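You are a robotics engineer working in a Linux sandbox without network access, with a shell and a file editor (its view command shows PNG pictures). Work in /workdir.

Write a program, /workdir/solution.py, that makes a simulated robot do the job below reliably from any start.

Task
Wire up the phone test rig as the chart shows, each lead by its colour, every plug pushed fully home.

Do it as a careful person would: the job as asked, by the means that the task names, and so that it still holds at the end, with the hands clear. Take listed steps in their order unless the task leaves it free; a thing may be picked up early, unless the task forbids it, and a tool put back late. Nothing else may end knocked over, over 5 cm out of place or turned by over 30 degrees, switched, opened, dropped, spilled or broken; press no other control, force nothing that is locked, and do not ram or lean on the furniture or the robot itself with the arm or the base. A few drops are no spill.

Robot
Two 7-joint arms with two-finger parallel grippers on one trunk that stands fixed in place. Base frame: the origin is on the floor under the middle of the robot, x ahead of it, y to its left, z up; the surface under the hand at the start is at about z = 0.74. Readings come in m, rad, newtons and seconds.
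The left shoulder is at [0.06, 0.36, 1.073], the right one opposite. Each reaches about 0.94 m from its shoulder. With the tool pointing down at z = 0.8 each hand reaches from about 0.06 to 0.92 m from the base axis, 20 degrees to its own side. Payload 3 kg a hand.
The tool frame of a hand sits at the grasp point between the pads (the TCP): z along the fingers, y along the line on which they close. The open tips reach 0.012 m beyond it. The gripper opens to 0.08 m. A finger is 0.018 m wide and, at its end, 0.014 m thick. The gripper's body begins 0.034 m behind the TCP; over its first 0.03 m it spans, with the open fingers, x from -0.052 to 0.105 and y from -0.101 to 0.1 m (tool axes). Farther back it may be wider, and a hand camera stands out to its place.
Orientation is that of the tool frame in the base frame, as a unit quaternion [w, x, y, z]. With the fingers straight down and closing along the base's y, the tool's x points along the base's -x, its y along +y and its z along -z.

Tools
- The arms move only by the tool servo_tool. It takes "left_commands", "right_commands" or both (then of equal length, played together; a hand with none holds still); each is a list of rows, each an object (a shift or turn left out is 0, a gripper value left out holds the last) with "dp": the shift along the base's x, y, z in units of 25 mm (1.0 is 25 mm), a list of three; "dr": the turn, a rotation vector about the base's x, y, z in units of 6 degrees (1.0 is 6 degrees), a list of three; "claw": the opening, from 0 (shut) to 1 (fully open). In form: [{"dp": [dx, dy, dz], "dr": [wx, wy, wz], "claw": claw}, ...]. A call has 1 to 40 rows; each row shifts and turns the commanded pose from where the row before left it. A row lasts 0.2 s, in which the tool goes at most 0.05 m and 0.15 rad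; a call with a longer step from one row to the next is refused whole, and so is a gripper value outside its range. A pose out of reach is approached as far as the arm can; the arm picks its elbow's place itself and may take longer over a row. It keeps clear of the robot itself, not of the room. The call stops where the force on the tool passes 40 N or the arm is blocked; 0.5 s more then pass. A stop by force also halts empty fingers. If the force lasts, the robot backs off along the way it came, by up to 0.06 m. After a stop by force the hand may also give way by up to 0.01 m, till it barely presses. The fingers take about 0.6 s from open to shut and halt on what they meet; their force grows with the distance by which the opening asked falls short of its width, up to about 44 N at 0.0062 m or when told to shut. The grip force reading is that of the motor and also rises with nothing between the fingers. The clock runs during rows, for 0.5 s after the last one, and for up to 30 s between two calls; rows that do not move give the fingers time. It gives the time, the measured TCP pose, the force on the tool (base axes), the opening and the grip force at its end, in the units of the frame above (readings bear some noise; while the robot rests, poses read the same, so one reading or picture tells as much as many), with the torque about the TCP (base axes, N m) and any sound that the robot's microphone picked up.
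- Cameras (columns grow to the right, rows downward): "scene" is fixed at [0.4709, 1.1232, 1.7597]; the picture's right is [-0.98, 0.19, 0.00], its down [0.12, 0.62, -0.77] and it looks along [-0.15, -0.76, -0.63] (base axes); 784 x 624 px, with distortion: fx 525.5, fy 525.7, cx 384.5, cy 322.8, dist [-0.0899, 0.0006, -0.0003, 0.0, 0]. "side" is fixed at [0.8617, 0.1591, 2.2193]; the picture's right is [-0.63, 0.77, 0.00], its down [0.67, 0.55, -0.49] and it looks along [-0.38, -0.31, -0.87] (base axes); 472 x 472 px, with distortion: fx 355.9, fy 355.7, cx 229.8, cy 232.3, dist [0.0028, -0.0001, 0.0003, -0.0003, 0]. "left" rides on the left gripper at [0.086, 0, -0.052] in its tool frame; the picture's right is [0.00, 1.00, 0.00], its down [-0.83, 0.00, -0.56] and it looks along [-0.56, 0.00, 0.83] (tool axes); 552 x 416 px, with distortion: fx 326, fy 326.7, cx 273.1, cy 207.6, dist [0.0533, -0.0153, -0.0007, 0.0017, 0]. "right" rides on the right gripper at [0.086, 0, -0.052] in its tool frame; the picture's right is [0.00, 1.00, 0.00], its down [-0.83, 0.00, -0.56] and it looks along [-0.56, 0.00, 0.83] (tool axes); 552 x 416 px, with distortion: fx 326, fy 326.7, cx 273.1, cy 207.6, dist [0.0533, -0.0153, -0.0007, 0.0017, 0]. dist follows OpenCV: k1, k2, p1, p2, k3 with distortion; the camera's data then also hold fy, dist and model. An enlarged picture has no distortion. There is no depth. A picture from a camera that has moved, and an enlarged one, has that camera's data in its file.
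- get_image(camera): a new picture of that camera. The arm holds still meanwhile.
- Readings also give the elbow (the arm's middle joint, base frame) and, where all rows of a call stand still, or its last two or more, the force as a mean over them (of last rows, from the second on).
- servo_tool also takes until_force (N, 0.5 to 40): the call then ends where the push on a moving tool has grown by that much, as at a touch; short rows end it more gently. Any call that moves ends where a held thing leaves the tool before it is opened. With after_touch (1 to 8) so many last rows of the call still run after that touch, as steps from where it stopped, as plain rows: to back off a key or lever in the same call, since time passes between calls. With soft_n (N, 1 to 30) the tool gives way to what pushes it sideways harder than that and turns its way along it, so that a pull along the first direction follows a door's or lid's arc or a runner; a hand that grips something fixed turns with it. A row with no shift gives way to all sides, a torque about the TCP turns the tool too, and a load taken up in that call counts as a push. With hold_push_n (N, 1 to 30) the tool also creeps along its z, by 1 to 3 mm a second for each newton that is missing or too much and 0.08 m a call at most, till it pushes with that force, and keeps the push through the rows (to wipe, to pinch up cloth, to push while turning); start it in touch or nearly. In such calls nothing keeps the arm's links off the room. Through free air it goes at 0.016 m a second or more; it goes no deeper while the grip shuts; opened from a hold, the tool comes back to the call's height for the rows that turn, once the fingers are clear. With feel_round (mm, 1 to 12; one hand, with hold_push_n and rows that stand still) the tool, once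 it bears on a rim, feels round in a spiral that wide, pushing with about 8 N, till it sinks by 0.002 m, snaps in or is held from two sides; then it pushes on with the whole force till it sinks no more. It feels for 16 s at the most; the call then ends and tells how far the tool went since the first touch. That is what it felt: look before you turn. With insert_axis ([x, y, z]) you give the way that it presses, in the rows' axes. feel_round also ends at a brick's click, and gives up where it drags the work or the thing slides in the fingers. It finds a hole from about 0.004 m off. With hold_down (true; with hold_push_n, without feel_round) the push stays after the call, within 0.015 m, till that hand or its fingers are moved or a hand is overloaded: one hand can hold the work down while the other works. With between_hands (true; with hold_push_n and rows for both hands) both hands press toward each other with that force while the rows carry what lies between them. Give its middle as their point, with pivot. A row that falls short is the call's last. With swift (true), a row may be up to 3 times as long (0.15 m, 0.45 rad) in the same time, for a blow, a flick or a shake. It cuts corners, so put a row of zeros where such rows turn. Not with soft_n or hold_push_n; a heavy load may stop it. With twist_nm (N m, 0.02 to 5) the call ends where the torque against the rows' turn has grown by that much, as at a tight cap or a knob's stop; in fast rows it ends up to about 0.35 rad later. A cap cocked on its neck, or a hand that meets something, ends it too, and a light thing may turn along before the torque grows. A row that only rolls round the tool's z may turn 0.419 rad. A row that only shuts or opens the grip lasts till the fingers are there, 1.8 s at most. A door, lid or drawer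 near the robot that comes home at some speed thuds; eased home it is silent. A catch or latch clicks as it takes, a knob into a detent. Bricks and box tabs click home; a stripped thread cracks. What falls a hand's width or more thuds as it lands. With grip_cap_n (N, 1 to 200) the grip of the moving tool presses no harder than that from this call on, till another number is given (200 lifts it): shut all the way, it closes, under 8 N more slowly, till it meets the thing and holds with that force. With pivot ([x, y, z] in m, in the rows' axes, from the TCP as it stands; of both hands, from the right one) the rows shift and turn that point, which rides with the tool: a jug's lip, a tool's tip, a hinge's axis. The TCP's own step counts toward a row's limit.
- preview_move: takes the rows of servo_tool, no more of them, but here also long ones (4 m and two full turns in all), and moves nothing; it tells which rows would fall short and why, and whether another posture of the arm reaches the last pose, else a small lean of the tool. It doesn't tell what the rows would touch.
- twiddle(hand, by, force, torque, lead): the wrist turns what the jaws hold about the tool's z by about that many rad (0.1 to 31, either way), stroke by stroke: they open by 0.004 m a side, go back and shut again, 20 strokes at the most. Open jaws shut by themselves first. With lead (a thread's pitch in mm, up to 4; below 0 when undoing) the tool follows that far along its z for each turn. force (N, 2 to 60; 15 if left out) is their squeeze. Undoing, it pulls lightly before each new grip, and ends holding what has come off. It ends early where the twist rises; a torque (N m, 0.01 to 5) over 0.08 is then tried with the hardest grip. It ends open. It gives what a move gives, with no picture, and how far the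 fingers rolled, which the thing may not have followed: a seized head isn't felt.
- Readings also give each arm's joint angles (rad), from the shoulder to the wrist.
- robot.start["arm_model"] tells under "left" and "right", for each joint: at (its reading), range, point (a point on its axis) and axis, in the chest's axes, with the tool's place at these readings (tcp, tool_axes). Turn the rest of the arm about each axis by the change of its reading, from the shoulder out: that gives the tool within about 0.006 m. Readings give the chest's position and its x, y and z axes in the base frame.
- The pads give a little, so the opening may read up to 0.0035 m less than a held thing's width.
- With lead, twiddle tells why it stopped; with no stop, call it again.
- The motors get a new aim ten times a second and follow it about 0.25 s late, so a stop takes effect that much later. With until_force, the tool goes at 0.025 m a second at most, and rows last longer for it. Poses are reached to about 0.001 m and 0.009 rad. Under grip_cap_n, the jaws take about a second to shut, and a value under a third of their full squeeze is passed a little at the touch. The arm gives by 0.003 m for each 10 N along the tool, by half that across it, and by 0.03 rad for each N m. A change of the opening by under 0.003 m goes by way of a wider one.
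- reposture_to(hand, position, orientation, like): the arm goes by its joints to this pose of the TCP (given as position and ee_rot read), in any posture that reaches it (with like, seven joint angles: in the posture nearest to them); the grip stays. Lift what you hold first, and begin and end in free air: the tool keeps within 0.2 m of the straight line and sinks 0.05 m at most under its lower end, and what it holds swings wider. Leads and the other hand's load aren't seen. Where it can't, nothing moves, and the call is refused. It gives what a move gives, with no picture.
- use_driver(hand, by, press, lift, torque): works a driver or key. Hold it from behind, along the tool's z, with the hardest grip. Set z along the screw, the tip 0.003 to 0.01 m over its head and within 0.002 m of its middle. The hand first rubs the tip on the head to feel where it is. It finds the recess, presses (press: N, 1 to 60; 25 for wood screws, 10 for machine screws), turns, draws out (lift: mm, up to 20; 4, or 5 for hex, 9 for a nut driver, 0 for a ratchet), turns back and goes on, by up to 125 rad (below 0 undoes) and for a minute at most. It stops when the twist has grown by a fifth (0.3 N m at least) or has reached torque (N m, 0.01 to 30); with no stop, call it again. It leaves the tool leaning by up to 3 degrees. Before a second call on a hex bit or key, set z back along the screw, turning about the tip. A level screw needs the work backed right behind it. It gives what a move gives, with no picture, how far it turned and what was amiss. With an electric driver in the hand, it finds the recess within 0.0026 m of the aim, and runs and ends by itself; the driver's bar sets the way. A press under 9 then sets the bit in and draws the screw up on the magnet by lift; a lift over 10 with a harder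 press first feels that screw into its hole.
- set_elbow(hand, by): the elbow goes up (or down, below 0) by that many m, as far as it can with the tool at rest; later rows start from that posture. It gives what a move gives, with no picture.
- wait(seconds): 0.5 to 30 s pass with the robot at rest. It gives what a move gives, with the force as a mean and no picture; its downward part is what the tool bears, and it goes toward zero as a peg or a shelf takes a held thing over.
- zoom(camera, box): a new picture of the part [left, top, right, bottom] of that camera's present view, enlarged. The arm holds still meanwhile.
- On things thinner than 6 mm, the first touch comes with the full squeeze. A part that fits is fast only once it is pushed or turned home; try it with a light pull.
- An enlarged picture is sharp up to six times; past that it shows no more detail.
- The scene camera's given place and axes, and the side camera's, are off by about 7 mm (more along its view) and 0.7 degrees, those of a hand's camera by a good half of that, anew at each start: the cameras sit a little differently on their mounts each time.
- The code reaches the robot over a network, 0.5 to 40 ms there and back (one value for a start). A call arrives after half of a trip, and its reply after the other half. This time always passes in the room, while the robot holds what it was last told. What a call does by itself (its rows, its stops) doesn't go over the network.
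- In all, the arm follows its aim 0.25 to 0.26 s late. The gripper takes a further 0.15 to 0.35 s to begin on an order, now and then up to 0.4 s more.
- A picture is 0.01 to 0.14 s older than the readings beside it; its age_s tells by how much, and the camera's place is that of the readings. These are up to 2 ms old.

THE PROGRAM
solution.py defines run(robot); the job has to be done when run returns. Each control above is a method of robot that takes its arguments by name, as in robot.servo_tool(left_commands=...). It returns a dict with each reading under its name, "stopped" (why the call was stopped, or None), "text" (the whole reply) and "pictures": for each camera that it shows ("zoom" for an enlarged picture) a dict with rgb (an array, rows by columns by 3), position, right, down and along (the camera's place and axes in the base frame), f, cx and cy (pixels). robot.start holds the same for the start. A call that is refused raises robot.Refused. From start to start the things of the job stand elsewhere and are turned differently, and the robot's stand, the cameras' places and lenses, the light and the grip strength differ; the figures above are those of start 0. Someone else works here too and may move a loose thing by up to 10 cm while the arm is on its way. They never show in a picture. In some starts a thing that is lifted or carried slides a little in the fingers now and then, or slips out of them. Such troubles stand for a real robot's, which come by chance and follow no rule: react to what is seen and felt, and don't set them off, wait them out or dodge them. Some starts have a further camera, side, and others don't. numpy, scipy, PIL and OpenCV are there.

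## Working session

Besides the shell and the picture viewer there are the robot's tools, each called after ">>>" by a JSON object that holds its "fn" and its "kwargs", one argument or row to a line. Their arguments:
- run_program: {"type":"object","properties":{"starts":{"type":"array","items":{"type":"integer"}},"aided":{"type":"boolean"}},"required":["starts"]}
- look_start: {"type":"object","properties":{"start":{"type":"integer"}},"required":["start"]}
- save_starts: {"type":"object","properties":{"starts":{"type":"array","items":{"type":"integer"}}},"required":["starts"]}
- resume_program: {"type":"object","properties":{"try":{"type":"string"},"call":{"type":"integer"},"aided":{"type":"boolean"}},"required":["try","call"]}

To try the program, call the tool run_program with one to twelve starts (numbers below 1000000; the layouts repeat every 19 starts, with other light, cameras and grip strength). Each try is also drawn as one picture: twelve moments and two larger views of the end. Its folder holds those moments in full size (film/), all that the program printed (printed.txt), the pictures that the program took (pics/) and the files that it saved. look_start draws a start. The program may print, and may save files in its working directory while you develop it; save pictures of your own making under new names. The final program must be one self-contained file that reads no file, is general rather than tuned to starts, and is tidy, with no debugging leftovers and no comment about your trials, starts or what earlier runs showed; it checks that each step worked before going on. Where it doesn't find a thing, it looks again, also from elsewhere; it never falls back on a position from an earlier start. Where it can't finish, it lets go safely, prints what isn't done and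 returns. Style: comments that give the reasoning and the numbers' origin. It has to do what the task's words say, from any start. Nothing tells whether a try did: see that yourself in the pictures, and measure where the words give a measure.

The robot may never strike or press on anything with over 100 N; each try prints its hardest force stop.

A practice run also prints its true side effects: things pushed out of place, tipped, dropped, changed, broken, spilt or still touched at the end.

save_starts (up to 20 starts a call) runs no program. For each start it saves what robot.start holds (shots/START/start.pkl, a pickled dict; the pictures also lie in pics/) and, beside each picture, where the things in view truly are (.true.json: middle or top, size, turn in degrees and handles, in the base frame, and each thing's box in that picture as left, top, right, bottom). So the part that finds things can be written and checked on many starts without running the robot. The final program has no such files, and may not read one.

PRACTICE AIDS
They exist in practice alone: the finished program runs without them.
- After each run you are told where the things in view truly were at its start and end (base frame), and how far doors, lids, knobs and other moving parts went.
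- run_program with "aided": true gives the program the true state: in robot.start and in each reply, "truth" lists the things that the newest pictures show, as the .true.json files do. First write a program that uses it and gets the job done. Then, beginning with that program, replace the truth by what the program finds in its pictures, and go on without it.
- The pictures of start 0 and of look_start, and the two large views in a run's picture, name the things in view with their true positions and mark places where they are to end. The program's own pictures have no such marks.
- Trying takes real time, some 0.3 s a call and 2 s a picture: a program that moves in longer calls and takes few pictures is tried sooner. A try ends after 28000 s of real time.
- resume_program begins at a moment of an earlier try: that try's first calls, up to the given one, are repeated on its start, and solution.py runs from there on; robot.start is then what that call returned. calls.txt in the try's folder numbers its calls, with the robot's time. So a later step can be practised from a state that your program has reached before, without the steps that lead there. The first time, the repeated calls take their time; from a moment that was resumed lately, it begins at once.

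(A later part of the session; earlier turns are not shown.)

```bash
cd /workdir && cat src/d_find.py
```

```text
# ---------------------------------------------------------------------------------------------
# Fitting a plug's outline to a picture
# ---------------------------------------------------------------------------------------------

FINGER_REACH, FINGER_HALF_WIDTH, FINGER_THICKNESS = 0.012, 0.009, 0.014     # from the data sheet


def trials_round(guess, reach, counts):
    return guess + np.array(list(product(*map(np.linspace, -np.array(reach), reach, counts))))


def search(score, trials, steps):
    """The best of the `trials`, refined within one of their `steps`, and its score."""
    results = []
    for guess in trials[np.argsort(-score(trials))[:5]]:
        for reach in (np.array(steps), np.array(steps) / 3):
            finer = trials_round(guess, reach, (5, 5, 5))
            scores = score(finer)
            guess = finer[scores.argmax()]
        results.append((guess, float(scores.max())))
    return max(results, key=lambda result: result[1])


def placed(trials, points):
    """The plane `points` as each (x, y, angle) trial moves them: trials x points x 2."""
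    x, y, angle = np.atleast_2d(trials).T[..., None]
    c, s = np.cos(angle), np.sin(angle)
    return np.stack([x + c * points[:, 0] - s * points[:, 1], y + s * points[:, 0] + c * points[:, 1]], -1)


def patch(u_range, v_range, step=0.001):
    """Points that evenly fill a rectangle and its mirror image about the u axis."""
    u, v = (np.arange(a + step / 2, b, step) for a, b in (u_range, v_range))
    return np.array(list(product(u, np.r_[v, -v])))


def plug_outline(kind, from_side):
    """Points on a plug's outline, their normals, and how far each edge reaches in depth."""
    width, height, tip, inner = KINDS[kind]
    order = -1 if from_side else 1
    body, body_depth = np.array([width, height])[::order] / 2 - (0, 0.002)      # edges rounded by 2 mm
    # The tips are 1 mm slimmer all round than the outlines printed on their sockets.
    metal, metal_depth = np.array(inner)[::order] - 0.001 if len(inner) == 2 else (inner[0] - 0.001, 0)
    end = BODY_LENGTH / 2
    edges = [((0.002 - end, body), (end - 0.002, body), body_depth),
             ((end, body - 0.001), (end, min(metal + 0.001, body - 0.002)), body_depth),
             ((end + 0.001, metal), (end + tip - 0.002, metal), metal_depth),
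             ((end + tip, metal / 2), (end + tip, 0), 0),
             ((-end, min(0.0042, body - 0.001)), (-end, body - 0.0005), body_depth),
             ((-end - BOOT_LENGTH, 0.0025), (-end - 0.001, 0.0032), 0)]
    rows = []
    for a, b, depth in edges:
        run = np.subtract(b, a)
        # Few edges run crosswise, and they alone fix the plug lengthwise: sample them densely.
        count = 2 + int(np.linalg.norm(run) / (0.0015 if run[0] else 0.0005))
        rows += [(*point, *(unit(run)[::-1] * (-1, 1)), depth) for point in np.linspace(a, b, count)]
    rows = np.vstack([rows, np.array(rows) * (1, -1, 1, -1, 1)])
    return rows[:, :2], rows[:, 2:4], rows[:, 4]


class Sheet:
    """A rectangle of the plane z = 0 of `plane`, squared up from a view."""

    def __init__(self, view, plane, low, high, step):
        self.step, self.corner = step, np.array(high)
        self.eye = plane.inverse().apply(view.pose.p)
        points = grid([*high, 0], -step * X, -step * Y, *(np.subtract(high, low) / step).astype(int))
        self.points, self.places = points[..., :2], plane.apply(points)
        self.rgb = rgb = view.sample(view.rgb, self.places)
        self.seen = view.shows(self.places)
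        self.plain = ramp((rgb.min(2) + 12) / (rgb.max(2) + 12), 0.62, 0.78)       # 1 where colourless
        self.cover = {colour: hue_match(rgb, colour) for colour in HUES}

    def at(self, image, points):
        pixels = ((self.corner - points) / self.step).astype(np.float32)
        return cv2.remap(image.astype(np.float32, copy=False), pixels[..., 1], pixels[..., 0], cv2.INTER_LINEAR)

    def finger_crossings(self, view, tool, axis, levels):
        """Where the lines of sight cross planes of the tool frame, square to one of its axes."""
        eye = tool.inverse().apply(view.pose.p)
        rays = tool.inverse().apply(self.places) - eye
        return [eye + rays * ((level - eye[axis]) / rays[..., axis, None]) for level in levels]

    def outline_scorer(self, kind, colour, from_side=False):
        """A function that rates (x, y, angle) trials: about 0.8 for a plug in plain sight."""
        points, normals, depths = plug_outline(kind, from_side)
        plastic = points[:, 0] <= BODY_LENGTH / 2
        layers = np.dstack([blurred(np.log(self.rgb + 25), 0.0003 / self.step), self.cover[colour]])
        plain, seen = self.plain.astype(np.float32), self.seen.astype(np.float32)
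        gap = 0.0005 + self.step / 2
        faint = 0.06 if colour == "white" else 0.12      # contrast that earns half the marks

        def score(trials):
            spots, outward = placed(trials, points), placed(trials * (0, 0, 1), normals)
            # Seen at a slant, a body looks wider by its depth.
            slant = np.abs(((spots - self.eye[:2]) * outward).sum(-1) / self.eye[2])
            within, beyond = (spots + (slant * depths + side)[..., None] * outward for side in (-gap, gap))
            inside = self.at(layers, within)
            change = inside - self.at(layers, beyond)
            contrast = np.linalg.norm(change[..., :3], axis=-1)
            # Any edge counts, however faint, if the plug's own stuff lies inside it.
            merit = np.where(plastic, inside[..., 3], self.at(plain, within)) * contrast / (contrast + faint) - 0.25
            if colour != "white" or not from_side:      # from there the bench may look just as white
                merit += 0.5 * plastic * change[..., 3]
            # A stray cable makes one edge; a plug makes both.
            one, other = np.split(merit * self.at(seen, spots), 2, axis=1)
            return (0.5 * np.minimum(one, other) + 0.25 * (one + other)).mean(1)

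        return score


def side_scorer(view, tool, expected, kind, colour):
    """A function that rates a held plug's shifts and turn from `expected`, by a side view."""
    sheet = Sheet(view, tool @ expected @ Pose(r=turned(np.pi / 2 * X)), (-0.055, -0.03), (0.055, 0.03), 0.0002)
    near = np.sign(tool.inverse().apply(view.pose.p)[1]) * (KINDS[kind].width / 2 + np.array([0, FINGER_THICKNESS]))
    finger = np.any([(np.abs(hits[..., 0]) < FINGER_HALF_WIDTH + 0.001) & (hits[..., 2] < FINGER_REACH)
                     for hits in sheet.finger_crossings(view, tool, 1, near)], 0)
    sheet.seen &= ~finger
    # Black and white are judged against the white finger in the same light.
    shade = sheet.rgb.max(2) / np.median(sheet.rgb.max(2)[finger])
    sheet.cover.update(black=sheet.plain * ramp(-shade, -0.6, -0.4), white=sheet.plain * ramp(shade, 0.4, 0.6))
    side_scorer.sheet = sheet  #DBG
    return sheet.outline_scorer(kind, colour, from_side=True)


def measure_hold(scorers, expected):
    """A held plug's pose in the tool frame, and how well its outline fits the side views.

    The flat pads fix all but its two shifts and its turn in their plane.
    """
    tips = expected.inverse().apply((FINGER_REACH - 0.001) * Z + np.outer((-1, 0, 1), FINGER_HALF_WIDTH * X))[:, ::2]

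    def score(trials):
        # In doubt the plug is where it was gripped, and it cannot hang more than 3 mm below the tips.
        x, z, angle = trials.T[..., None]
        lowest = ((tips[:, 1] - z) * np.cos(angle) - (tips[:, 0] - x) * np.sin(angle)).min(1)
        return (np.mean([scorer(trials) for scorer in scorers], 0) - 0.2 * ramp(lowest, 0.003, 0.006)
                - 0.04 * np.linalg.norm(trials / (0.012, 0.006, 0.35), axis=1))

    fit, quality = search(score, trials_round(0, (0.016, 0.008, 0.56), (33, 21, 17)), (0.001, 0.0008, 0.05))
    measure_hold.fit = fit  #DBG
    return expected @ Pose([fit[0], 0, fit[1]], turned(-fit[2] * Y)), quality


# ---------------------------------------------------------------------------------------------
# Finding leads on the bench
# ---------------------------------------------------------------------------------------------

Plug = namedtuple("Plug", "place heading kind score")       # place: the middle of its body, (x, y)
PLUG_LEVEL = 0.005      # a lying plug's middle is 3.5 to 6 mm above the bench
PLUG_SCORE = 0.25       # a half-covered plug scores about 0.3, a piece of cable under 0.2
TRACE_STEP = 0.006
BENCH_EDGE = (-0.325, 0.125)    # 1 cm inside its near edge and its left edge
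BRACKETS = [np.array([-0.011, (low[1] + high[1]) / 2]) for low, high in CASES.values()]


def toward(heading):
    return np.stack([np.cos(heading), np.sin(heading)], -1)


def offsets_from(plug, points):
    """How far `points` lie along a plug and across it."""
    return (points - plug.place) @ turned(plug.heading * Z)[:2, :2]


def overlap(a, b):
    return (np.abs(offsets_from(b, a.place)) < (0.022, 0.008)).all()


class BenchMap(Sheet):
    """The bench round `centre`, with a 0..1 map of where each colour of lead covers it."""

    def __init__(self, view, tool, opening, centre, reach, step, level=PLUG_LEVEL):
        super().__init__(view, Pose(level * Z), (max(centre[0] - reach, BENCH_EDGE[0]), centre[1] - reach),
                         (min(centre[0] + reach, 0.0), centre[1] + reach), step)
        # The fingers' near and far faces, with some room to spare.
        for hits in self.finger_crossings(view, tool, 0, (0.011, -0.013)):
            self.seen &= (hits[..., 2] > 0.014) | (np.abs(hits[..., 1]) < opening / 2 - 0.007)
        self.seen &= self.points[..., 1] < BENCH_EDGE[1]
        grey, bare = self.rgb.mean(2), self.seen & (self.plain > 0.99)
        bare &= np.abs(grey / self.bench_light(grey, bare) - 1) < 0.15
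        shade = grey / self.bench_light(grey, bare)
        # Black plastic shows under half the bench's brightness, but for its glossy top, which is
        # filled in. White plastic shows a quarter more; so do the cases' metal brackets.
        metal = np.any([(np.abs(self.points - place) < 0.0135).all(-1) for place in BRACKETS], 0)
        self.cover.update(black=self.plain * ramp(-shade, -0.6, -0.42), white=self.plain * ramp(shade, 1.08, 1.24) * ~metal)
        self.cover = {colour: (cover * self.seen).astype(np.float32) for colour, cover in self.cover.items()}
        self.shade = shade  #DBG

    def bench_light(self, grey, bare):
        """The bench's own brightness: a median over 6 cm, too wide for a lead to sway it."""
        size = tuple(int(n * self.step / 0.004) for n in grey.shape[::-1])
        weight, total = (cv2.resize(image.astype(np.float32), size, interpolation=cv2.INTER_AREA)
                         for image in (bare, bare * grey))
        nearby = blurred(total, 4) / (blurred(weight, 4) + 1e-9)
        coarse = cv2.medianBlur(np.clip(total + (1 - weight) * nearby, 1, 255).astype(np.uint8), 15)
        return cv2.resize(blurred(coarse.astype(np.float32), 1.5), grey.shape[::-1])

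    def others(self, colour):
        return np.max([cover for other, cover in self.cover.items() if other != colour], 0)

    def plugs(self, colour, kinds):
        """The plugs of this colour, best match first."""
        own = self.cover[colour]
        if colour == "black":
            disc = cv2.getStructuringElement(cv2.MORPH_ELLIPSE, (2 * int(0.005 / self.step) + 1,) * 2)
            own = cv2.morphologyEx(own, cv2.MORPH_CLOSE, disc)
        # What lies under another lead may or may not be this one.
        maybe = np.maximum(own, 0.5 * np.max([self.cover[other] for other in HUES if other != colour], 0))
        # Blurred by 3 mm a cable alone stays near 0.5, while a plug's body comes close to 1.
        thick = np.minimum(blurred(own, 0.003 / self.step) + 0.25, blurred(maybe, 0.003 / self.step))
        scorers = {kind: self.outline_scorer(kind, colour) for kind in kinds}
        found = []
        for _ in range(8):
            if thick.max() < 0.55:
                break
            seed = self.points[np.unravel_index(thick.argmax(), thick.shape)]
            thick[np.linalg.norm(self.points - seed, axis=-1) < 0.009] = 0
            plug = self.fit_plug(blurred(maybe, 0.001 / self.step), seed, scorers)
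            if plug.score > PLUG_SCORE and not any(overlap(plug, other) for other in found):
                found.append(plug)
                thick[(np.abs(offsets_from(plug, self.points)) < (0.024, KINDS[plug.kind].width / 2 + 0.002)).all(-1)] = 0
        return sorted(found, key=lambda plug: -plug.score)

    def fit_plug(self, cover, seed, scorers):
        """A coloured bar between bare strips gives the plug's axis; its outline gives the rest."""
        half = np.mean([KINDS[kind].width for kind in scorers]) / 2
        bar, strips = (patch((-0.014, 0.014), across, 0.002) for across in ((0, half), (half + 0.001, half + 0.004)))
        trials = trials_round([*seed, 0], (0.009, 0.009, np.pi / 2), (10, 10, 25))
        merit = self.at(cover, placed(trials, bar)).mean(1) - 0.6 * self.at(cover, placed(trials, strips)).mean(1)
        axis = trials[merit.argmax()]
        near = trials_round(0, (0.009, 0.002, 0.14), (15, 5, 5))
        trials = np.vstack([np.column_stack([placed(axis, near[:, :2])[0], axis[2] + flip + near[:, 2]])
                            for flip in (0, np.pi)])
        fits = {kind: search(score, trials, (0.001, 0.001, 0.05)) for kind, score in scorers.items()}
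        kind = max(fits, key=lambda kind: fits[kind][1])
        (x, y, heading), score = fits[kind]
        return Plug(np.array([x, y]), wrap(heading), kind, score)

    def cable(self, colour, plug, length):
        """Follow a lead from the middle of `plug` backward: rows of (x, y, direction)."""
        # Its own colour draws the search on; where another lead lies over it, it may go on unseen.
        worth = blurred(np.maximum(self.cover[colour], 0.35 * self.others(colour)), 0.001 / self.step) - 0.4
        away = plug.heading + np.pi
        paths = np.array([[[*(plug.place + i * TRACE_STEP * toward(away)), away] for i in range(4)]])
        totals, best = np.zeros(1), (0, paths[0])
        bends = np.linspace(-0.45, 0.45, 9)     # the cable does not bend tighter than 13 mm
        for _ in range(int(length / TRACE_STEP) - 3):
            last = paths[:, -1:]
            directions = last[..., 2] + bends
            halfway, ends = (last[..., :2] + share * TRACE_STEP * toward(directions) for share in (0.5, 1))
            gains = (totals[:, None] + self.at(worth, halfway) + self.at(worth, ends) - 2 * bends ** 2).ravel()
            steps = np.dstack([ends, directions]).reshape(-1, 3)
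            order = np.argsort(-gains)
            _, distinct = np.unique(np.round(steps[order] / (0.002, 0.002, 0.2)), axis=0, return_index=True)
            keep = order[np.sort(distinct)[:150]]
            paths, totals = np.concatenate([paths[keep // len(bends)], steps[keep, None]], 1), gains[keep]
            best = max(best, (totals[0], paths[0]), key=lambda entry: entry[0])
        return best[1]

    def stroke(self, cable, width):
        pixels = ((self.corner - cable[:, :2]) / self.step)[:, ::-1].round().astype(np.int32)
        return cv2.polylines(np.zeros(self.seen.shape, np.uint8), [pixels], False, 1, int(width / self.step)) > 0

    def clutter(self, colour, plug, cable, hanging, plugged):
        """Three maps of what is in the way of taking `plug`: anything at all, what stands higher
        than a lying cable, and the leads of the `plugged` colours, which cannot give way.

        `hanging` is the path from this lead's seated plug, which no colour tells from `plug`.
        """
        itself = (np.abs(offsets_from(plug, self.points) - (0.004, 0)) < (0.028, KINDS[plug.kind].width / 2 + 0.0025)).all(-1)
        # The plug's own shadow passes for black and its metal tip for white.
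        doubtful, own = {colour, "black", "white"}, itself | self.stroke(cable, 0.009)
        covers = {other: cover * ~own if other in doubtful else cover for other, cover in self.cover.items()}
        cores = ramp(blurred(np.max(list(covers.values()), 0), 0.003 / self.step), 0.68, 0.78)
        for path in hanging:
            covers[colour] = np.maximum(covers[colour], itself & self.stroke(path, 0.004))
        things, moored = (np.max([cover * (other in some) for other, cover in covers.items()], 0) for some in (COLOURS, plugged))
        bodies = things * cv2.dilate(cores, np.ones((int(0.009 / self.step),) * 2))
        # From its socket a cable sinks to the bench within 13 cm; till then it shows out of place.
        raised = ramp(self.points[..., 0], -0.13, -0.05)
        scale = self.eye[2] / (self.eye[2] - (SOCKET_Z - PLUG_LEVEL) * raised[..., None])
        hung = raised * self.at(moored, self.eye[:2] + scale * (self.points - self.eye[:2]))
        return np.dstack([things + 0.15 * ~self.seen, 2.5 * bodies + hung,
                          cv2.dilate(moored, np.ones((int(0.015 / self.step),) * 2))]).astype(np.float32)

    def lying_on(self, colour, plugs):
        """The coloured leads that lie across this one."""
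        paths = [self.cable(colour, plug, CABLE_LENGTH / 2)[:, :2] for plug in plugs]
        path = np.hstack([np.linspace(path[:-1], path[1:], 4) for path in paths])
        hidden = self.at(self.cover[colour], path) < 0.3
        return [other for other, cover in self.cover.items() if (self.at(cover, path) * hidden > 0.8).sum() >= 2]
```

```bash
cd /workdir && cat src/e_grip.py; cat lg.py sh.py off.py | head -120
```

```text
# ---------------------------------------------------------------------------------------------
# Where the hand fits
# ---------------------------------------------------------------------------------------------

def prism(outline, half_width):
    """Points, 6 mm apart, on a part with this outline in the tool's x-z plane."""
    sides = [np.linspace(a, b, int(np.hypot(*np.subtract(a, b)) / 0.006) + 2)
             for a, b in zip(outline, outline[1:])]
    across = np.linspace(-half_width, half_width, int(half_width / 0.003) + 2)
    return np.array([(x, y, z) for x, z in np.vstack(sides) for y in across])


HAND_SHAPE = np.vstack([
    prism([(-0.021, -0.1), (-0.021, -0.034), (0.021, -0.034), (0.021, -0.1)], 0.103),   # body
    prism([(-0.052, -0.081), (-0.052, -0.043), (-0.029, -0.043)], 0.016),               # box on its back
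    prism([(0.021, -0.082), (0.072, -0.063), (0.095, -0.048), (0.108, -0.069)], 0.016)])  # camera


def hand_shape(opening):
    """Points on the hand in its own frame; the fingers thicken to 27 mm toward the body."""
    finger = np.array([(x, opening / 2 + share * np.interp(-z, (0.01, 0.03), (FINGER_THICKNESS, 0.027)), z)
                       for x in (-FINGER_HALF_WIDTH, 0, FINGER_HALF_WIDTH) for share in (0, 0.5, 1)
                       for z in np.linspace(-0.034, FINGER_REACH, 9)])
    return np.vstack([HAND_SHAPE, finger, finger * (1, -1, 1)])


def obstacles(plugged):
    """Boxes round all that is rigid: the cases, the fixture's clamp and the plugs in sockets."""
    low, high = CASES["FIXTURE"]
    boxes = [*CASES.values(), (low + (0.04, 0.03, 0), high + (0, -0.03, 0.013))]
    for socket in plugged:
        half = np.array([0, KINDS[socket.kind].width, KINDS[socket.kind].height]) / 2
        boxes.append((socket.place - half - (BODY_LENGTH + BOOT_LENGTH) * X, socket.place + half))
    return np.array(boxes)


def clearance(tool, opening, boxes):
    points = tool.apply(hand_shape(opening))[:, None]
    return np.maximum(boxes[:, 0] - points, points - boxes[:, 1]).max(-1).min()


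LOW_GAP, HIGH_GAP = 0.001, 0.0042       # under the fingertips; a cable is 3.5 mm thick


def grip_pose(place, heading, tilt, gap=LOW_GAP):
    """The tool with its fingertips centred on `place` and their lowest edge `gap` over the bench."""
    rotation = camera_ahead(heading, tilt)
    tips = np.array([*place, gap + FINGER_HALF_WIDTH * abs(np.sin(tilt))])
    return Pose(tips - FINGER_REACH * rotation[:, 2], rotation)


def lying(plug):
    """The pose of a plug that lies flat: x along it toward the tip, z up."""
    return Pose([*plug.place, KINDS[plug.kind].height / 2], turned(plug.heading * Z))


class Workspace:
    """The poses that one hand can take over the bench near `place`, clear of the `boxes`."""

    def __init__(self, arms, hand, place, boxes, least_span):
        self.arms, self.hand, self.boxes, self.least_span = arms, hand, boxes, least_span
        # From the arm's joint ranges, with the elbow out: the farther inward it reaches, the more.
        self.inward_turn = min(np.radians(58) + 1.2 * arms.inward(hand, [*place, 0]), 1.7)

    def turns_to(self, heading):
        return -self.inward_turn <= SIDE[self.hand] * wrist_turn(self.hand, heading) <= np.pi

    def grip_pose(self, place, heading, opening, tilts, gap=LOW_GAP):
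        """The grip pose at the first of these tilts (degrees) with room to come down to it, or None."""
        for tilt in np.radians(tilts):
            tool = grip_pose(place, heading, tilt, gap)
            if self.arms.span(self.hand, tool) > self.least_span and all(
                    clearance(tool.shifted(rise * Z), opening, self.boxes) > 0.0025 for rise in (0, 0.015, 0.03)):
                return tool
        return None


def crowding(bench, clutter, spots, opening, margin=0.0, at_edge=0.05, lying=1.0):
    """How much is in the way of the fingers at these (x, y, heading) spots.

    A lying cable that comes between the fingers is caught there and counts about 10 times
    `lying`; under a finger's outer edge it counts `at_edge` times that. A finger cannot get
    past what stands higher.
    """
    reach = opening / 2 + FINGER_THICKNESS + 0.001
    points = patch((-0.011 - margin, 0.011 + margin), (0, reach + margin), 0.001 + margin / 10)
    weights = lying * np.interp(np.abs(points[:, 1]), (opening / 2 + margin, reach + margin), (1, at_edge))
    things, high, _ = np.moveaxis(bench.at(clutter, placed(spots, points)), -1, 0)
    return (things * weights + high).mean(1) * 130


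Grip = namedtuple("Grip", "cost tool opening facing")       # facing: the plug's heading once gripped


def plan_grip(plug, bench, clutter, space):
    """The best way to take a plug by its body, or None."""
    options, width = [], KINDS[plug.kind].width
    for skew, back, room, turn in product(np.radians([0, 10, -10, 20, -20, 32, -32]),
                                          (0.002, -0.002, 0.006, 0.010), (0.0045, 0.0025), (0, np.pi)):
        facing, place = plug.heading + skew, plug.place - back * toward(plug.heading)
        # The hand is turned round only where the wrist cannot follow the plug.
        if space.turns_to(facing + turn) and not (turn and space.turns_to(facing)):
            # The closing pads turn a skewed plug straight, if they have room for its corners.
            opening = width + 2 * room + 0.02 * abs(np.sin(skew))
            cost = 4 * abs(skew) + 150 * abs(back - 0.002) + 250 * (0.0045 - room) + 0.5 * turn
            # Held a little higher, the fingers close over a cable alongside, but not over one across.
            across = bench.at(clutter, placed([*place, plug.heading], patch((-0.016, 0.016), (0, width / 2 - 0.001))))
            for gap, lying, extra in ((LOW_GAP, 1, 0), (HIGH_GAP, 0.15, 2 + 100 * across[..., 0].mean())):
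                options.append((cost + extra + crowding(bench, clutter, [*place, facing], opening, lying=lying)[0],
                                place, facing, opening, turn, gap))
    for cost, place, facing, opening, turn, gap in sorted(options, key=lambda option: option[0]):
        # A tilt of 20 degrees carries the camera over the tallest case with some to spare.
        if tool := space.grip_pose(place, facing + turn, opening, (0,) if turn else (20, 28, 35, 10, 0, -10, -20), gap):
            plan_grip.gap = gap  #DBG
            return Grip(cost, tool, opening, facing)
    return None


PINCH_OPENING = 0.013
PULLS = np.array(list(product(np.radians(np.arange(-100, 101, 20)), np.arange(0.03, 0.15, 0.012))))
Pull = namedtuple("Pull", "cost start end spot")


def plan_pull(cable, bench, clutter, space, anchor, dice):
    """Where to pinch a cable, and where to draw it to, so that its plug trails into the clear.

    `anchor` is where the lead's other end is plugged in, if it is. `dice(n)` gives random costs.
    """
    def pinch_pose(place, heading):
        return space.grip_pose(place, heading, PINCH_OPENING, (0, 15, 25, 35, -10, -20))

    options, (bends, lengths) = [], PULLS.T
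    for i in range(6, min(len(cable) - 1, 50)):     # from just behind the boot to 30 cm from the plug
        place, away = cable[i, :2], cable[i - 1:i + 2, 2].mean()
        if bench.at(clutter, cable[None, i - 1:i + 2, :2])[..., 0].mean() > 0.5:
            continue        # another lead shows here
        # The fingers must reach the bench, so any cable under them spoils the pinch, even this one.
        own = np.delete(cable, np.s_[i - 4:i + 5], 0)[:, :2]
        fouled = (np.abs(offsets_from(Plug(place, away, None, 0), own)) < (0.012, 0.024)).all(1).any()
        ends = place + lengths[:, None] * toward(away + bends)
        # The cable first runs half straight; then the plug trails after the hand.
        trail = (i * TRACE_STEP + np.linalg.norm(place - cable[0, :2])) / 2
        distances, facings = np.hypot(*(cable[0, :2] - ends).T), np.arctan2(*(cable[0, :2] - ends).T[::-1])
        spots = ends + np.minimum(distances, trail)[:, None] * toward(facings)
        room = -spots[:, 0] - 0.07 - 0.05 * np.abs(np.sin(facings))        # for the hand before the cases
        # On their way the fingers would hook any plugged lead that they cross.
        hooked = bench.at(clutter, np.linspace(place, ends, 15))[..., 2].max(0)
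        # Once let go the cable springs and swings the plug aside, so the spot gets a wide margin.
        costs = (1.5 * crowding(bench, clutter, [*place, away], PINCH_OPENING, 0.0015, 1)[0] + 10 * fouled + 7 * hooked
                 + crowding(bench, clutter, np.column_stack([spots, facings]), 0.02, 0.01)
                 + 0.1 * i + np.abs(bends) + 12 * lengths + facings ** 2 + dice(1) + dice(len(PULLS))
                 + 300 * np.maximum(0, [-room, -0.2 - spots[:, 0]]).sum(0) + 6 * ramp(trail - distances, -0.025, 0))
        possible = (BENCH_EDGE[0] + 0.04 < ends[:, 0]) & (ends[:, 0] < -0.07) & (ends[:, 1] < BENCH_EDGE[1] - 0.04)
        if anchor is not None:
            possible &= np.linalg.norm(ends - anchor[:2], axis=1) < CABLE_LENGTH + 0.045 - i * TRACE_STEP
        options += [(costs[k], place, away, ends[k], bends[k], spots[k]) for k in np.argsort(costs) if possible[k]][:5]
    for cost, place, away, end, bend, spot in sorted(options, key=lambda option: option[0]):
        # The hand may face either way along the cable, and turns with it as far as it can.
        for heading in filter(space.turns_to, sorted(wrap(away + np.array([0, np.pi])), key=abs)):
            last = next(filter(space.turns_to, heading + bend * np.linspace(1, 0, 6)))
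            if (start := pinch_pose(place, heading)) and (finish := pinch_pose(end, last)):
                return Pull(cost, start, finish, spot)
    return None


def hanging_loop(sockets):
    """Where a lead comes to lie with both its plugs in: about a parabola out from their boots."""
    left, right = (socket.place[1] for socket in sockets)
    depth = np.sqrt(max((0.45 * CABLE_LENGTH) ** 2 - (left - right) ** 2 / 4, 0))
    return np.column_stack([-BODY_LENGTH - BOOT_LENGTH - depth * (1 - np.linspace(-1, 1, 80) ** 2),
                            np.linspace(left, right, 80)])


def covers(line, plug):
    """0..1: how surely a cable that is to lie along `line` will be in the way of gripping `plug`."""
    return ramp(-np.linalg.norm(line - plug.place, axis=1).min(), -0.03, -0.012)
import sys,re
# lg.py run_start t0 t1 [all]: log lines of the working hand between two times
L=open('runs/%s/log.txt'%sys.argv[1]).read().splitlines(); t=0; prev=None
for i,l in enumerate(L):
    w=l.split()
    if l.startswith('   .'): t=float(w[2])
    if not float(sys.argv[2])<=t<=float(sys.argv[3]): continue
    if l.startswith('   .'):
        if prev==w[1] and len(sys.argv)<5: continue
        prev=w[1]
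        l=re.sub(r'stopped in row (\d+) \((\w)\w+ hand\): ',r'STOP\1\2 ',l); l=l.replace('the force on the tool changed by as much as was asked; the commanded pose now lies on the hand','touch')
        if len(sys.argv)<5: l=re.sub(r'q \[.*?\]','',l)
        print(l[5:].replace(', ',' ')[:170])
    elif l.startswith('VIEW'): print('VIEW',w[1],l.split(']')[-1][:30])
    else: print(l.replace(', ',' ')[:170])
from off import *
# sh.py run_start:t[:t...] ... : the last overview (or close map with c) before each time, with the logged plans drawn
ims=[]
for spec in sys.argv[1:]:
  run,*ts=spec.split(':')
  L=open(f'runs/{run}/log.txt').read().splitlines()
  V=views(run); idx=[i for i,l in enumerate(L) if l.startswith('VIEW')]
  T=[];t=0
  for l in L:
      if l.startswith('   .'): t=float(l.split()[2])
      T.append(t)
  for tt in ts:
    kind='close' if tt.endswith('c') else 'side' if tt.endswith('s') else 'over'; tt=float(tt.rstrip('cs'))
    c=[(i,v) for i,v in zip(idx,V) if v.tag.startswith(kind)]
    i,l=([x for x in c if T[x[0]]>=tt] or c[-1:])[0]
    v=l.get()
    if kind=='side':
        im=cv2.resize(u8(v.rgb*1.15),(400,300),interpolation=cv2.INTER_AREA)
    else:
        cy=v.pose.p[1]; s=0.001; x0=0.02; 
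        if kind=='close': cen=np.array(l.tag.split()[1:3],float); s=0.0004; x0=cen[0]+0.06; cy=cen[1]
        im=u8(v.sample(v.rgb,grid([x0,cy+200*s,0.005],-s*X,-s*Y,300,400),cv2.BORDER_CONSTANT)*1.15)
        px=lambda p:(int((cy-p[1])/s+200),int((x0-p[0])/s))
        for j in range(i+1,len(L)):
            if L[j].startswith('====='): break
            if L[j].startswith('PULL'):
                a,b=[json.loads(x) for x in re.findall(r'\[.*?\]',L[j])]
                cv2.arrowedLine(im,px(a),px(b),(255,0,255),1,tipLength=.1); cv2.circle(im,px(a),4,(255,0,255),1)
            if L[j].startswith('CLOSE'):
                cv2.circle(im,px(json.loads(re.findall(r'\[.*?\]',L[j])[0])),3,(0,255,255),1)
    cv2.putText(im,'%s t%d'%(run[4:],T[i]),(2,296),0,.45,(255,255,0),1); ims.append(im)
save('v/a.png',tile(ims,min(4,len(ims))))
# offline helpers
import glob,json,re,sys
for f in sorted(glob.glob('/workdir/src/[a-z]_*.py')): exec(compile(open(f).read(),f,'exec'))
def log(*a): print(*[np.round(v,4).tolist() if isinstance(v,(np.ndarray,float)) else v for v in a])
from dev import loadpic,save
from tile import tile
def pv(v): return Pose(v[:3],turned(v[3:6]))
def views(run):
    run=glob.glob(f'/workdir/runs/{run}')[0]
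    L=[l for l in open(run+'/log.txt') if l.startswith(('VIEW','SHOT'))]
    fs=[f for f in sorted(glob.glob(run+'/pics/*.png'),key=lambda f:int(f.split('/')[-1].split('_')[0])) if not f.split('/')[-1].startswith('000')]
    if not any(l.startswith('SHOT') for l in L): fs=fs[10:]
    out=[]
    for l,f in zip(L,fs):
        if l.startswith('SHOT'): continue
        a,b=[np.array(json.loads(x)) for x in re.findall(r'\[.*?\]',l)[:2]]
        out.append(Lazy(f,l.split()[2],a,b,l))
    return out
class Lazy:
    def __init__(s,f,hand,a,b,l): s.f,s.hand,s.a,s.b,s.l=f,hand,a,b,l; s.name=f.split('/')[-1][:-4]; s.tag=l.strip().split(']')[-1].strip()
    def get(s):
        v=View(loadpic(s.f),pv(s.a),s.a[6:9]); v.name=s.name; v.hand=s.hand; v.other=pv(s.b[:6]); v.tool=pv(s.b[6:]); return v
def u8(x): return np.clip(x,0,255).astype(np.uint8)
KIND_OF=dict(black=['banana'],red=['banana'],yellow=['banana'],green=['banana'],blue=['uart'],pink=['audio'],white=['usb-a','usb-c'],purple=['usb-a','usb-c'],orange=['barrel'])
def draw(m,found,sc=1):
    im=cv2.resize(u8(m.rgb*np.where(m.seen,1,.4)[...,None]),None,fx=sc,fy=sc,interpolation=cv2.INTER_CUBIC)
    for p in found:
        w=KINDS[p.kind].width/2; t=.014+KINDS[p.kind].tip
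        q=placed([*p.place,p.heading],np.array([[-.014,-w],[.014,-w],[.014,0],[t,0],[.014,0],[.014,w],[-.014,w]]))[0]
        px=topx(m,q,sc)
        cv2.polylines(im,[(px*8).astype(np.int32)],True,(0,255,255),1,cv2.LINE_AA,3)
        cv2.putText(im,'%d'%(p.score*100),tuple(int(v) for v in px[0]+[0,12]),0,.4,(255,255,0),1)
    return im
def topx(m,q,sc=1): return (((m.corner-q)/m.step+.5)*sc-.5)[...,::-1]
```

```bash
cd /workdir && python3 lg.py 015_start28 434 565 | cut -c1-150 | head -70; grep -n "CHECK" runs/015_start28/log.txt | head -20
```

```text
202 434.5 l [-0.0309 -0.2974 0.0901] e [1.5 -0.3 0.1] F [0.1 0.6 0.1] w 0.0181   
===== white 1 434.5
203 438.0 r [-0.1186 -0.5289 0.1879] e [1.0 -0.1 0.4] F [-0.1 2.0 -0.3] w 0.0799   
VIEW 204_right  over
FOUND white [(0.76 [-0.105 -0.57] 8 'usb-c') (0.59 [-0.113 -0.529] 9 'usb-c')]
205 441.4 r [-0.1746 -0.5705 0.0973] e [0.4 -0.1 -0.2] F [0.1 -0.3 0.0] w 0.0799   
VIEW 206_zoom  close -0.1054 -0.5705 0.0650 
CLOSE white 0.6313 [-0.1045 -0.5705] 7.5 FIXTURE USB grip (0.2 0.021 7 20) False 
207 443.7 r [-0.1111 -0.5711 0.0916] e [-0.5 0.2 1.6] F [-0.1 0.4 0.2] w 0.0214   
208 445.0 r [-0.1116 -0.5722 0.055] e [-1.0 -0.9 -0.3] F [-0.4 -0.2 -0.7] w 0.0214   
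209 446.1 r [-0.1101 -0.5714 0.0553] e [0.5 -0.1 -0.0] F [0.2 -0.6 0.5] w 0.0214   
210 448.5 r [-0.1104 -0.5702 0.0205] e [0.2 1.1 -0.8] F [0.5 0.3 0.0] w 0.0214   
211 449.8 r [-0.1111 -0.5717 0.0158] e [-0.5 -0.4 0.5] F [-0.7 1.0 2.4] w 0.0213   
212 450.9 r [-0.1111 -0.5717 0.0158] e [0.0 0.0 -0.5] F [-0.0 1.2 2.8] w 0.0214   
213 452.2 r [-0.111 -0.5722 0.0157] e [0.1 -0.5 -0.6] F [0.6 -1.0 2.9] w 0.0152   
214 462.3 r [-0.0817 -0.6959 0.1048] e [-0.1 0.1 -1.5] F [-1.2 0.8 -0.1] w 0.0151   
215 464.1 r [-0.0814 -0.6956 0.0757] e [0.2 0.4 -1.0] F [-0.4 0.2 -0.6] w 0.0151   
VIEW 216_zoom  side white usb-a 0.00221 0.00
HOLD 0.3334 [-1.5 -0.0 1.6] 1.6234 0.0151
217 469.3 r [-0.0315 -0.6963 0.0462] e [0.4 -0.2 -0.3] F [0.5 0.5 1.1] w 0.0151   
218 473.3 r [-0.0184 -0.6961 0.0472] e [13.5 0.0 0.7] F [0.6 0.2 -1.9] w 0.0151  snap STOP3r it sank and bears again or is held from two sides; the co
INSERT HUB 1 right 18 off [0.3 0.0 0.6] drift [0.1 -0.1 0.3] ['snap'] 473.3
219 474.8 r [-0.0185 -0.6962 0.0472] e [-0.1 -0.1 0.0] F [0.1 -0.5 -0.6] w 0.0232   
220 477.5 r [-0.0297 -0.6954 0.0894] e [0.8 0.8 -0.6] F [-0.5 -0.1 0.6] w 0.0232   
===== white 1 477.5
221 479.6 r [-0.1205 -0.5304 0.1887] e [-0.9 -1.6 1.2] F [0.2 -0.5 -0.3] w 0.0803   
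VIEW 222_right  over
FOUND white [(0.63 [-0.107 -0.529] 45 'usb-c')]
223 482.7 r [-0.1764 -0.528 0.0973] e [0.1 1.2 -0.2] F [-0.7 0.5 0.2] w 0.0803   
VIEW 224_zoom  close -0.1069 -0.5292 0.0650 
CLOSE white 0.6118 [-0.1066 -0.5299] 44.5225 FIXTURE USB grip (19.5 0.0316 13 20) False 
225 485.4 r [-0.1177 -0.6219 0.1868] e [1.9 -0.1 -0.7] F [0.3 -0.7 0.4] w 0.0803   
VIEW 226_right  over
PULL white 3.4463 [-0.1635 -0.5915 0.013] 50.9683 [-0.2407 -0.6378 0.013] 30.9683 spot -0.1753 -0.5852
227 489.2 r [-0.1637 -0.5921 0.0891] e [-0.2 -0.6 -0.9] F [0.2 0.2 -0.5] w 0.0132   
228 490.5 r [-0.1647 -0.591 0.0514] e [-1.2 0.5 0.4] F [0.3 -0.3 -0.4] w 0.0132   
229 491.6 r [-0.1636 -0.5913 0.0505] e [-0.1 0.2 -0.5] F [-0.3 0.5 0.1] w 0.0132   
230 494.0 r [-0.1633 -0.5911 0.0168] e [0.2 0.4 -0.2] F [0.1 0.8 1.3] w 0.0132   
231 495.5 r [-0.1631 -0.5912 0.013] e [0.4 0.3 2.0] F [-0.5 -0.6 2.4] w 0.0132   
232 496.6 r [-0.1632 -0.5912 0.0131] e [-0.1 -0.0 -0.4] F [-1.3 -0.9 0.2] w 0.0132   
233 497.9 r [-0.1632 -0.5912 0.0131] e [-0.1 -0.0 -0.4] F [0.7 -0.1 0.3] w 0.0023   
PINCH 0.0023 0.0001
234 502.8 r [-0.2406 -0.6374 0.0224] e [0.0 0.4 -0.6] F [-0.1 0.3 0.2] w 0.0023   
235 504.1 r [-0.2407 -0.6375 0.0161] e [-0.1 -0.1 0.1] F [-0.8 0.5 -0.3] w 0.0023   
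236 505.6 r [-0.2407 -0.6374 0.0161] e [-0.1 0.0 0.1] F [-0.9 0.7 -0.5] w 0.0103   
237 509.6 r [-0.2529 -0.6377 0.0895] e [-0.2 -0.3 -0.5] F [-0.6 -0.2 0.4] w 0.0103   
===== white 2 509.6
238 511.5 r [-0.1202 -0.5848 0.1847] e [-0.6 0.4 -2.8] F [0.1 0.4 -0.4] w 0.0802   
VIEW 239_right  over
240 513.9 r [-0.1838 -0.5844 0.2081] e [2.2 0.8 0.1] F [0.3 0.5 0.1] w 0.0802   
VIEW 241_right  over
FOUND white [(0.74 [-0.21 -0.579] 78 'usb-c')]
242 516.4 r [-0.2806 -0.5788 0.098] e [-1.3 -0.1 0.5] F [0.4 -0.4 -0.3] w 0.0802   
VIEW 243_zoom  close -0.2097 -0.5787 0.0650 
CLOSE white 0.8043 [-0.2088 -0.5806] 76.6234 FIXTURE USB grip (0.7 0.0245 67 20) False 
244 519.9 r [-0.2107 -0.5889 0.0912] e [0.3 -2.6 1.2] F [-0.4 -1.0 0.2] w 0.0243   
245 521.2 r [-0.2113 -0.5857 0.0566] e [-0.3 0.6 1.3] F [-0.4 -0.5 -0.5] w 0.0243   
246 522.3 r [-0.2112 -0.5864 0.0553] e [-0.2 -0.1 -0.0] F [1.1 0.0 -0.5] w 0.0243   
247 524.7 r [-0.21 -0.5857 0.0208] e [1.0 0.6 -0.5] F [0.4 1.0 -0.8] w 0.0243   
248 526.0 r [-0.2122 -0.5858 0.0156] e [-1.2 0.5 0.3] F [1.2 0.3 2.0] w 0.0243   
249 527.5 r [-0.2126 -0.586 0.0156] e [-1.6 0.3 0.3] F [-0.2 0.6 3.5] w 0.0115   
250 540.4 r [-0.0806 -0.4482 0.1104] e [0.9 0.7 -1.7] F [-0.3 -0.3 -0.3] w 0.0115   
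251 542.4 r [-0.083 -0.4478 0.0787] e [-1.5 1.1 1.6] F [0.6 -0.6 0.5] w 0.0115   
VIEW 252_zoom  side white usb-c 0.00178 0.00
HOLD 0.3206 [0.3 0.0 0.7] -0.191 0.0115
253 547.2 r [-0.0293 -0.4498 0.0472] e [1.0 -0.8 -0.6] F [0.0 -0.9 -0.7] w 0.0115   
254 548.3 r [-0.0294 -0.4498 0.0471] e [0.9 -0.8 -0.7] F [-0.5 -0.6 0.2] w 0.0115   
255 549.5 r [-0.0307 -0.4494 0.0481] e [-0.4 -0.4 0.3] F [0.2 -0.3 0.1] w 0.0115   
256 557.0 r [-0.0199 -0.4497 0.0484] e [10.4 -0.7 0.6] F [-0.9 -0.4 -1.0] w 0.0115  snap STOP3r it sank and bears again or is held from two sides; the
INSERT FIXTURE USB right 18 off [0.8 -0.3 0.7] drift [0.1 -0.0 0.4] ['snap'] 557.0
718:CHECK SUPPLY - black 0.78 [-0.2, 0.2, 0.6]
719:CHECK SUPPLY + red 0.74 [0.3, -0.2, 0.9]
720:CHECK METER A red 0.73 [-0.0, -0.8, 0.3]
724:CHECK METER COM yellow 0.62 [0.7, -0.2, 0.0]
725:CHECK METER V green 0.64 [-1.2, -0.3, 0.6]
726:CHECK FIXTURE GND black 0.76 [0.5, -0.8, -0.3]
730:CHECK FIXTURE BATT yellow 0.75 [-0.0, 0.2, 0.6]
731:CHECK FIXTURE TEST green 0.7 [-0.2, -0.5, 0.3]
732:CHECK FIXTURE UART blue 0.68 [0.5, -1.2, -0.3]
736:CHECK FIXTURE AUDIO pink 0.7 [-0.5, 0.3, 0.3]
737:CHECK FIXTURE USB white -0.07 [-10.8, 3.5, -10.3]
738:CHECK PROGRAMMER UART blue 0.61 [0.2, -0.5, 0.9]
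742:CHECK PROGRAMMER AUDIO pink 0.67 [-0.5, 0.5, 0.0]
743:CHECK PROGRAMMER USB purple 0.73 [-0.5, -0.2, 0.0]
744:CHECK PROGRAMMER 12V orange 0.72 [-0.5, -0.3, -0.3]
748:CHECK HUB 1 white 0.49 [0.0, 0.2, 2.0]
749:CHECK HUB 2 purple 0.7 [0.8, 0.0, -0.3]
750:CHECK HUB 12V orange 0.71 [-0.5, -0.5, -0.3]
1578:CHECK SUPPLY - black 0.77 [-0.2, -0.3, 1.1]
1579:CHECK SUPPLY + red 0.79 [0.3, -0.7, 0.3]
```

```bash
cd /workdir && python3 lg.py 015_start28 925 990 | cut -c1-150 | head -40; rm -f v/a.png; python3 sh.py 015_start28:820:931:1056:1058c:1120:1180:1300:1500
```

```text
415 926.8 r [-0.0273 -0.5167 0.0447] e [16.2 0.4 0.5] F [-1.6 -0.1 0.1] w 0.014  snap STOP3r it sank and bears again or is held from two sides; the co
INSERT PROGRAMMER UART right 18 off [0.1 -0.0 0.6] drift [0.2 -0.2 0.5] ['snap'] 926.8
416 928.4 r [-0.0273 -0.5167 0.0448] e [0.0 0.0 0.1] F [-0.3 -0.2 -0.3] w 0.0221   
417 931.3 r [-0.0384 -0.5168 0.0897] e [0.9 -0.1 -0.3] F [-0.5 0.9 -0.8] w 0.0221   
===== orange 1 931.3
418 934.0 r [-0.1194 -0.8082 0.1888] e [0.2 -1.1 1.3] F [0.8 1.0 -0.5] w 0.08  pop 
VIEW 419_right  over
FOUND orange [(0.85 [-0.069 -0.807] 27 'barrel') (0.85 [-0.089 -0.769] 28 'barrel')]
420 937.3 r [-0.1582 -0.768 0.0963] e [0.0 0.8 -1.2] F [-0.4 1.3 -0.1] w 0.08   
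VIEW 421_zoom  close -0.0887 -0.7688 0.0650 
CLOSE orange 0.9193 [-0.0885 -0.7694] 27.1352 HUB 12V grip (0.5 0.02 27 20) False 
422 940.3 r [-0.0944 -0.7716 0.0894] e [-0.5 0.7 -0.6] F [0.1 0.5 -0.2] w 0.0198   
423 941.6 r [-0.0953 -0.7715 0.0557] e [-1.4 0.8 0.4] F [-0.2 -0.7 0.3] w 0.0198   
424 942.8 r [-0.0937 -0.7719 0.0546] e [0.2 0.4 -0.7] F [-0.1 -0.0 0.2] w 0.0198   
425 943.9 r [-0.0937 -0.7728 0.0556] e [0.2 -0.5 0.3] F [-0.7 0.2 -0.3] w 0.0198   
426 946.2 r [-0.0935 -0.7731 0.0213] e [0.4 -0.8 -0.0] F [-0.2 0.4 0.1] w 0.0198   
427 947.5 r [-0.0934 -0.7717 0.0157] e [0.5 0.6 0.4] F [-0.6 0.1 -0.2] w 0.0198   
428 948.9 r [-0.0934 -0.7725 0.0155] e [0.5 -0.2 0.2] F [0.4 0.1 -0.2] w 0.01   
429 953.9 r [-0.081 -0.7708 0.0802] e [-0.3 1.2 0.2] F [0.2 0.1 -1.3] w 0.01   
430 955.1 r [-0.0805 -0.7726 0.075] e [0.2 -0.6 -0.0] F [0.1 0.9 0.6] w 0.01   
VIEW 431_zoom  side orange barrel 0.00194 0.
HOLD 0.4775 [0.0 -0.0 0.9] 0.0 0.01
432 960.0 r [-0.033 -0.7724 0.0455] e [-0.8 -0.3 -0.1] F [-0.7 0.1 -0.4] w 0.01   
433 961.1 r [-0.032 -0.7725 0.0455] e [0.2 -0.4 -0.1] F [0.4 0.9 -0.7] w 0.01   
434 965.8 r [-0.0182 -0.7724 0.0464] e [14.0 -0.3 0.8] F [-1.2 1.4 0.0] w 0.01  snap STOP3r it sank and bears again or is held from two sides; the com
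INSERT HUB 12V right 18 off [1.3 -0.3 0.8] drift [0.2 -0.1 0.5] ['snap'] 965.8
435 967.1 r [-0.0182 -0.7724 0.0463] e [0.0 0.0 -0.1] F [1.1 -0.2 -0.4] w 0.0181   
436 970.0 r [-0.0293 -0.7716 0.091] e [0.9 0.8 1.0] F [0.3 0.7 -0.2] w 0.0181   
===== orange 1 970.0
437 971.8 r [-0.1211 -0.8063 0.1874] e [-1.5 0.2 -0.1] F [0.2 0.7 -0.5] w 0.0799   
VIEW 438_right  over
FOUND orange [(0.9 [-0.034 -0.818] 0 'barrel')]
439 974.9 r [-0.1041 -0.8213 0.0954] e [-1.0 -2.9 -2.1] F [-0.2 0.3 -0.3] w 0.0799   
VIEW 440_zoom  close -0.0335 -0.8184 0.0650 
CLOSE orange 0.9405 [-0.0327 -0.8181] 0.0 PROGRAMMER 12V grip (0.7 0.02 0 20) False 
441 978.3 r [-0.0376 -0.817 0.0914] e [1.2 1.0 1.4] F [0.5 -0.7 0.1] w 0.0205   
442 979.8 r [-0.0385 -0.8168 0.0556] e [0.3 1.2 0.3] F [0.1 0.4 0.6] w 0.0205   
443 981.0 r [-0.0387 -0.818 0.0557] e [0.1 0.0 0.4] F [0.5 -0.3 0.0] w 0.0205   
444 983.3 r [-0.0382 -0.818 0.0211] e [0.6 0.0 -0.2] F [-0.0 0.3 0.9] w 0.0205   
445 984.6 r [-0.0389 -0.8179 0.0155] e [-0.1 0.1 0.2] F [2.0 0.4 2.7] w 0.0205   
```

View /workdir/v/a.png

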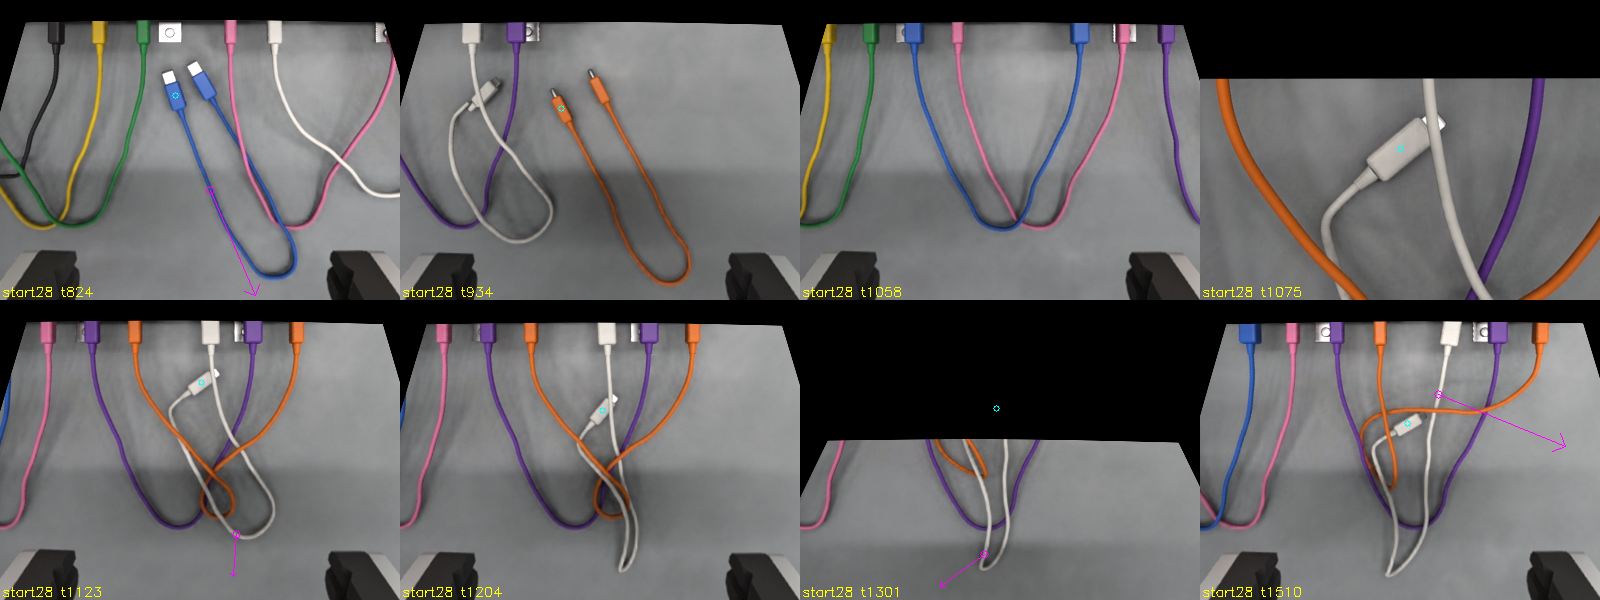

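```bash
cd /workdir && python3 lg.py 015_start28 880 926 | cut -c1-150 | head -40; rm -f v/a.png; python3 sh.py 015_start28:885:888c:915s 015_start30:722:760:862:900:950:1000:1050:1100:1150
```

```text
394 882.6 r [-0.0357 -0.3739 0.0449] e [-0.2 -0.7 -0.2] F [-0.4 0.1 0.7] w 0.0143   
395 887.5 r [-0.0194 -0.3733 0.0452] e [16.1 -0.1 0.1] F [-1.5 -0.4 -0.5] w 0.0143  snap STOP3r it sank and bears again or is held from two sides; the
INSERT FIXTURE UART right 18 off [-0.0 -0.2 0.4] drift [0.4 -0.1 0.5] ['snap'] 887.5
396 889.0 r [-0.0195 -0.3733 0.0452] e [-0.1 0.0 0.0] F [0.2 -0.6 0.2] w 0.0223   
397 892.0 r [-0.0303 -0.3737 0.0896] e [1.2 -0.4 -0.4] F [-0.3 0.1 0.5] w 0.0223   
===== blue 1 892.0
398 893.7 r [-0.1197 -0.4173 0.1882] e [-0.1 1.1 0.7] F [-0.6 0.5 0.3] w 0.0801   
VIEW 399_right  over
FOUND blue [(0.5 [-0.069 -0.463] -13 'uart')]
400 897.0 r [-0.1399 -0.4611 0.0984] e [-0.8 1.5 0.9] F [0.3 0.1 0.0] w 0.0801   
VIEW 401_zoom  close -0.0695 -0.4625 0.0650 
CLOSE blue 0.6683 [-0.069 -0.4622] -11.9442 PROGRAMMER UART grip (1.7 0.024 -12 20) False 
402 899.1 r [-0.0829 -0.4599 0.0901] e [-0.0 -0.7 0.1] F [0.5 -0.5 -0.5] w 0.0244   
403 900.4 r [-0.0831 -0.4595 0.0543] e [-0.2 -0.3 -1.0] F [-0.3 0.5 -0.8] w 0.0244   
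404 901.6 r [-0.083 -0.4597 0.0559] e [-0.1 -0.5 0.6] F [0.2 -0.1 -0.1] w 0.0244   
405 903.9 r [-0.0816 -0.4604 0.0209] e [1.3 -1.2 -0.4] F [-0.4 -0.0 0.6] w 0.0244   
406 905.2 r [-0.0823 -0.4599 0.0159] e [0.6 -0.7 0.6] F [0.0 -0.4 -0.3] w 0.0244   
407 906.8 r [-0.0823 -0.4599 0.0159] e [0.6 -0.7 0.6] F [0.4 -1.1 0.0] w 0.014   
408 913.1 r [-0.0893 -0.5165 0.0852] e [-0.9 0.4 0.7] F [0.7 1.0 -0.5] w 0.014   
409 914.3 r [-0.0891 -0.5164 0.074] e [-0.7 0.5 -0.9] F [-0.9 0.4 0.2] w 0.014   
VIEW 410_zoom  side blue uart 0.00920 0.0000
HOLD 0.2652 [-0.3 -0.0 1.5] -2.8648 0.014
411 919.4 r [-0.0442 -0.5187 0.0447] e [-0.7 -1.6 0.5] F [-0.1 0.5 0.2] w 0.014   
412 920.5 r [-0.0436 -0.5163 0.0437] e [-0.1 0.8 -0.5] F [0.4 -0.6 0.2] w 0.014   
413 921.6 r [-0.0427 -0.5173 0.0447] e [0.8 -0.2 0.5] F [0.0 -0.6 0.1] w 0.014   
414 922.8 r [-0.0435 -0.5164 0.0446] e [-0.0 0.7 0.4] F [0.3 0.0 -0.4] w 0.014   
```

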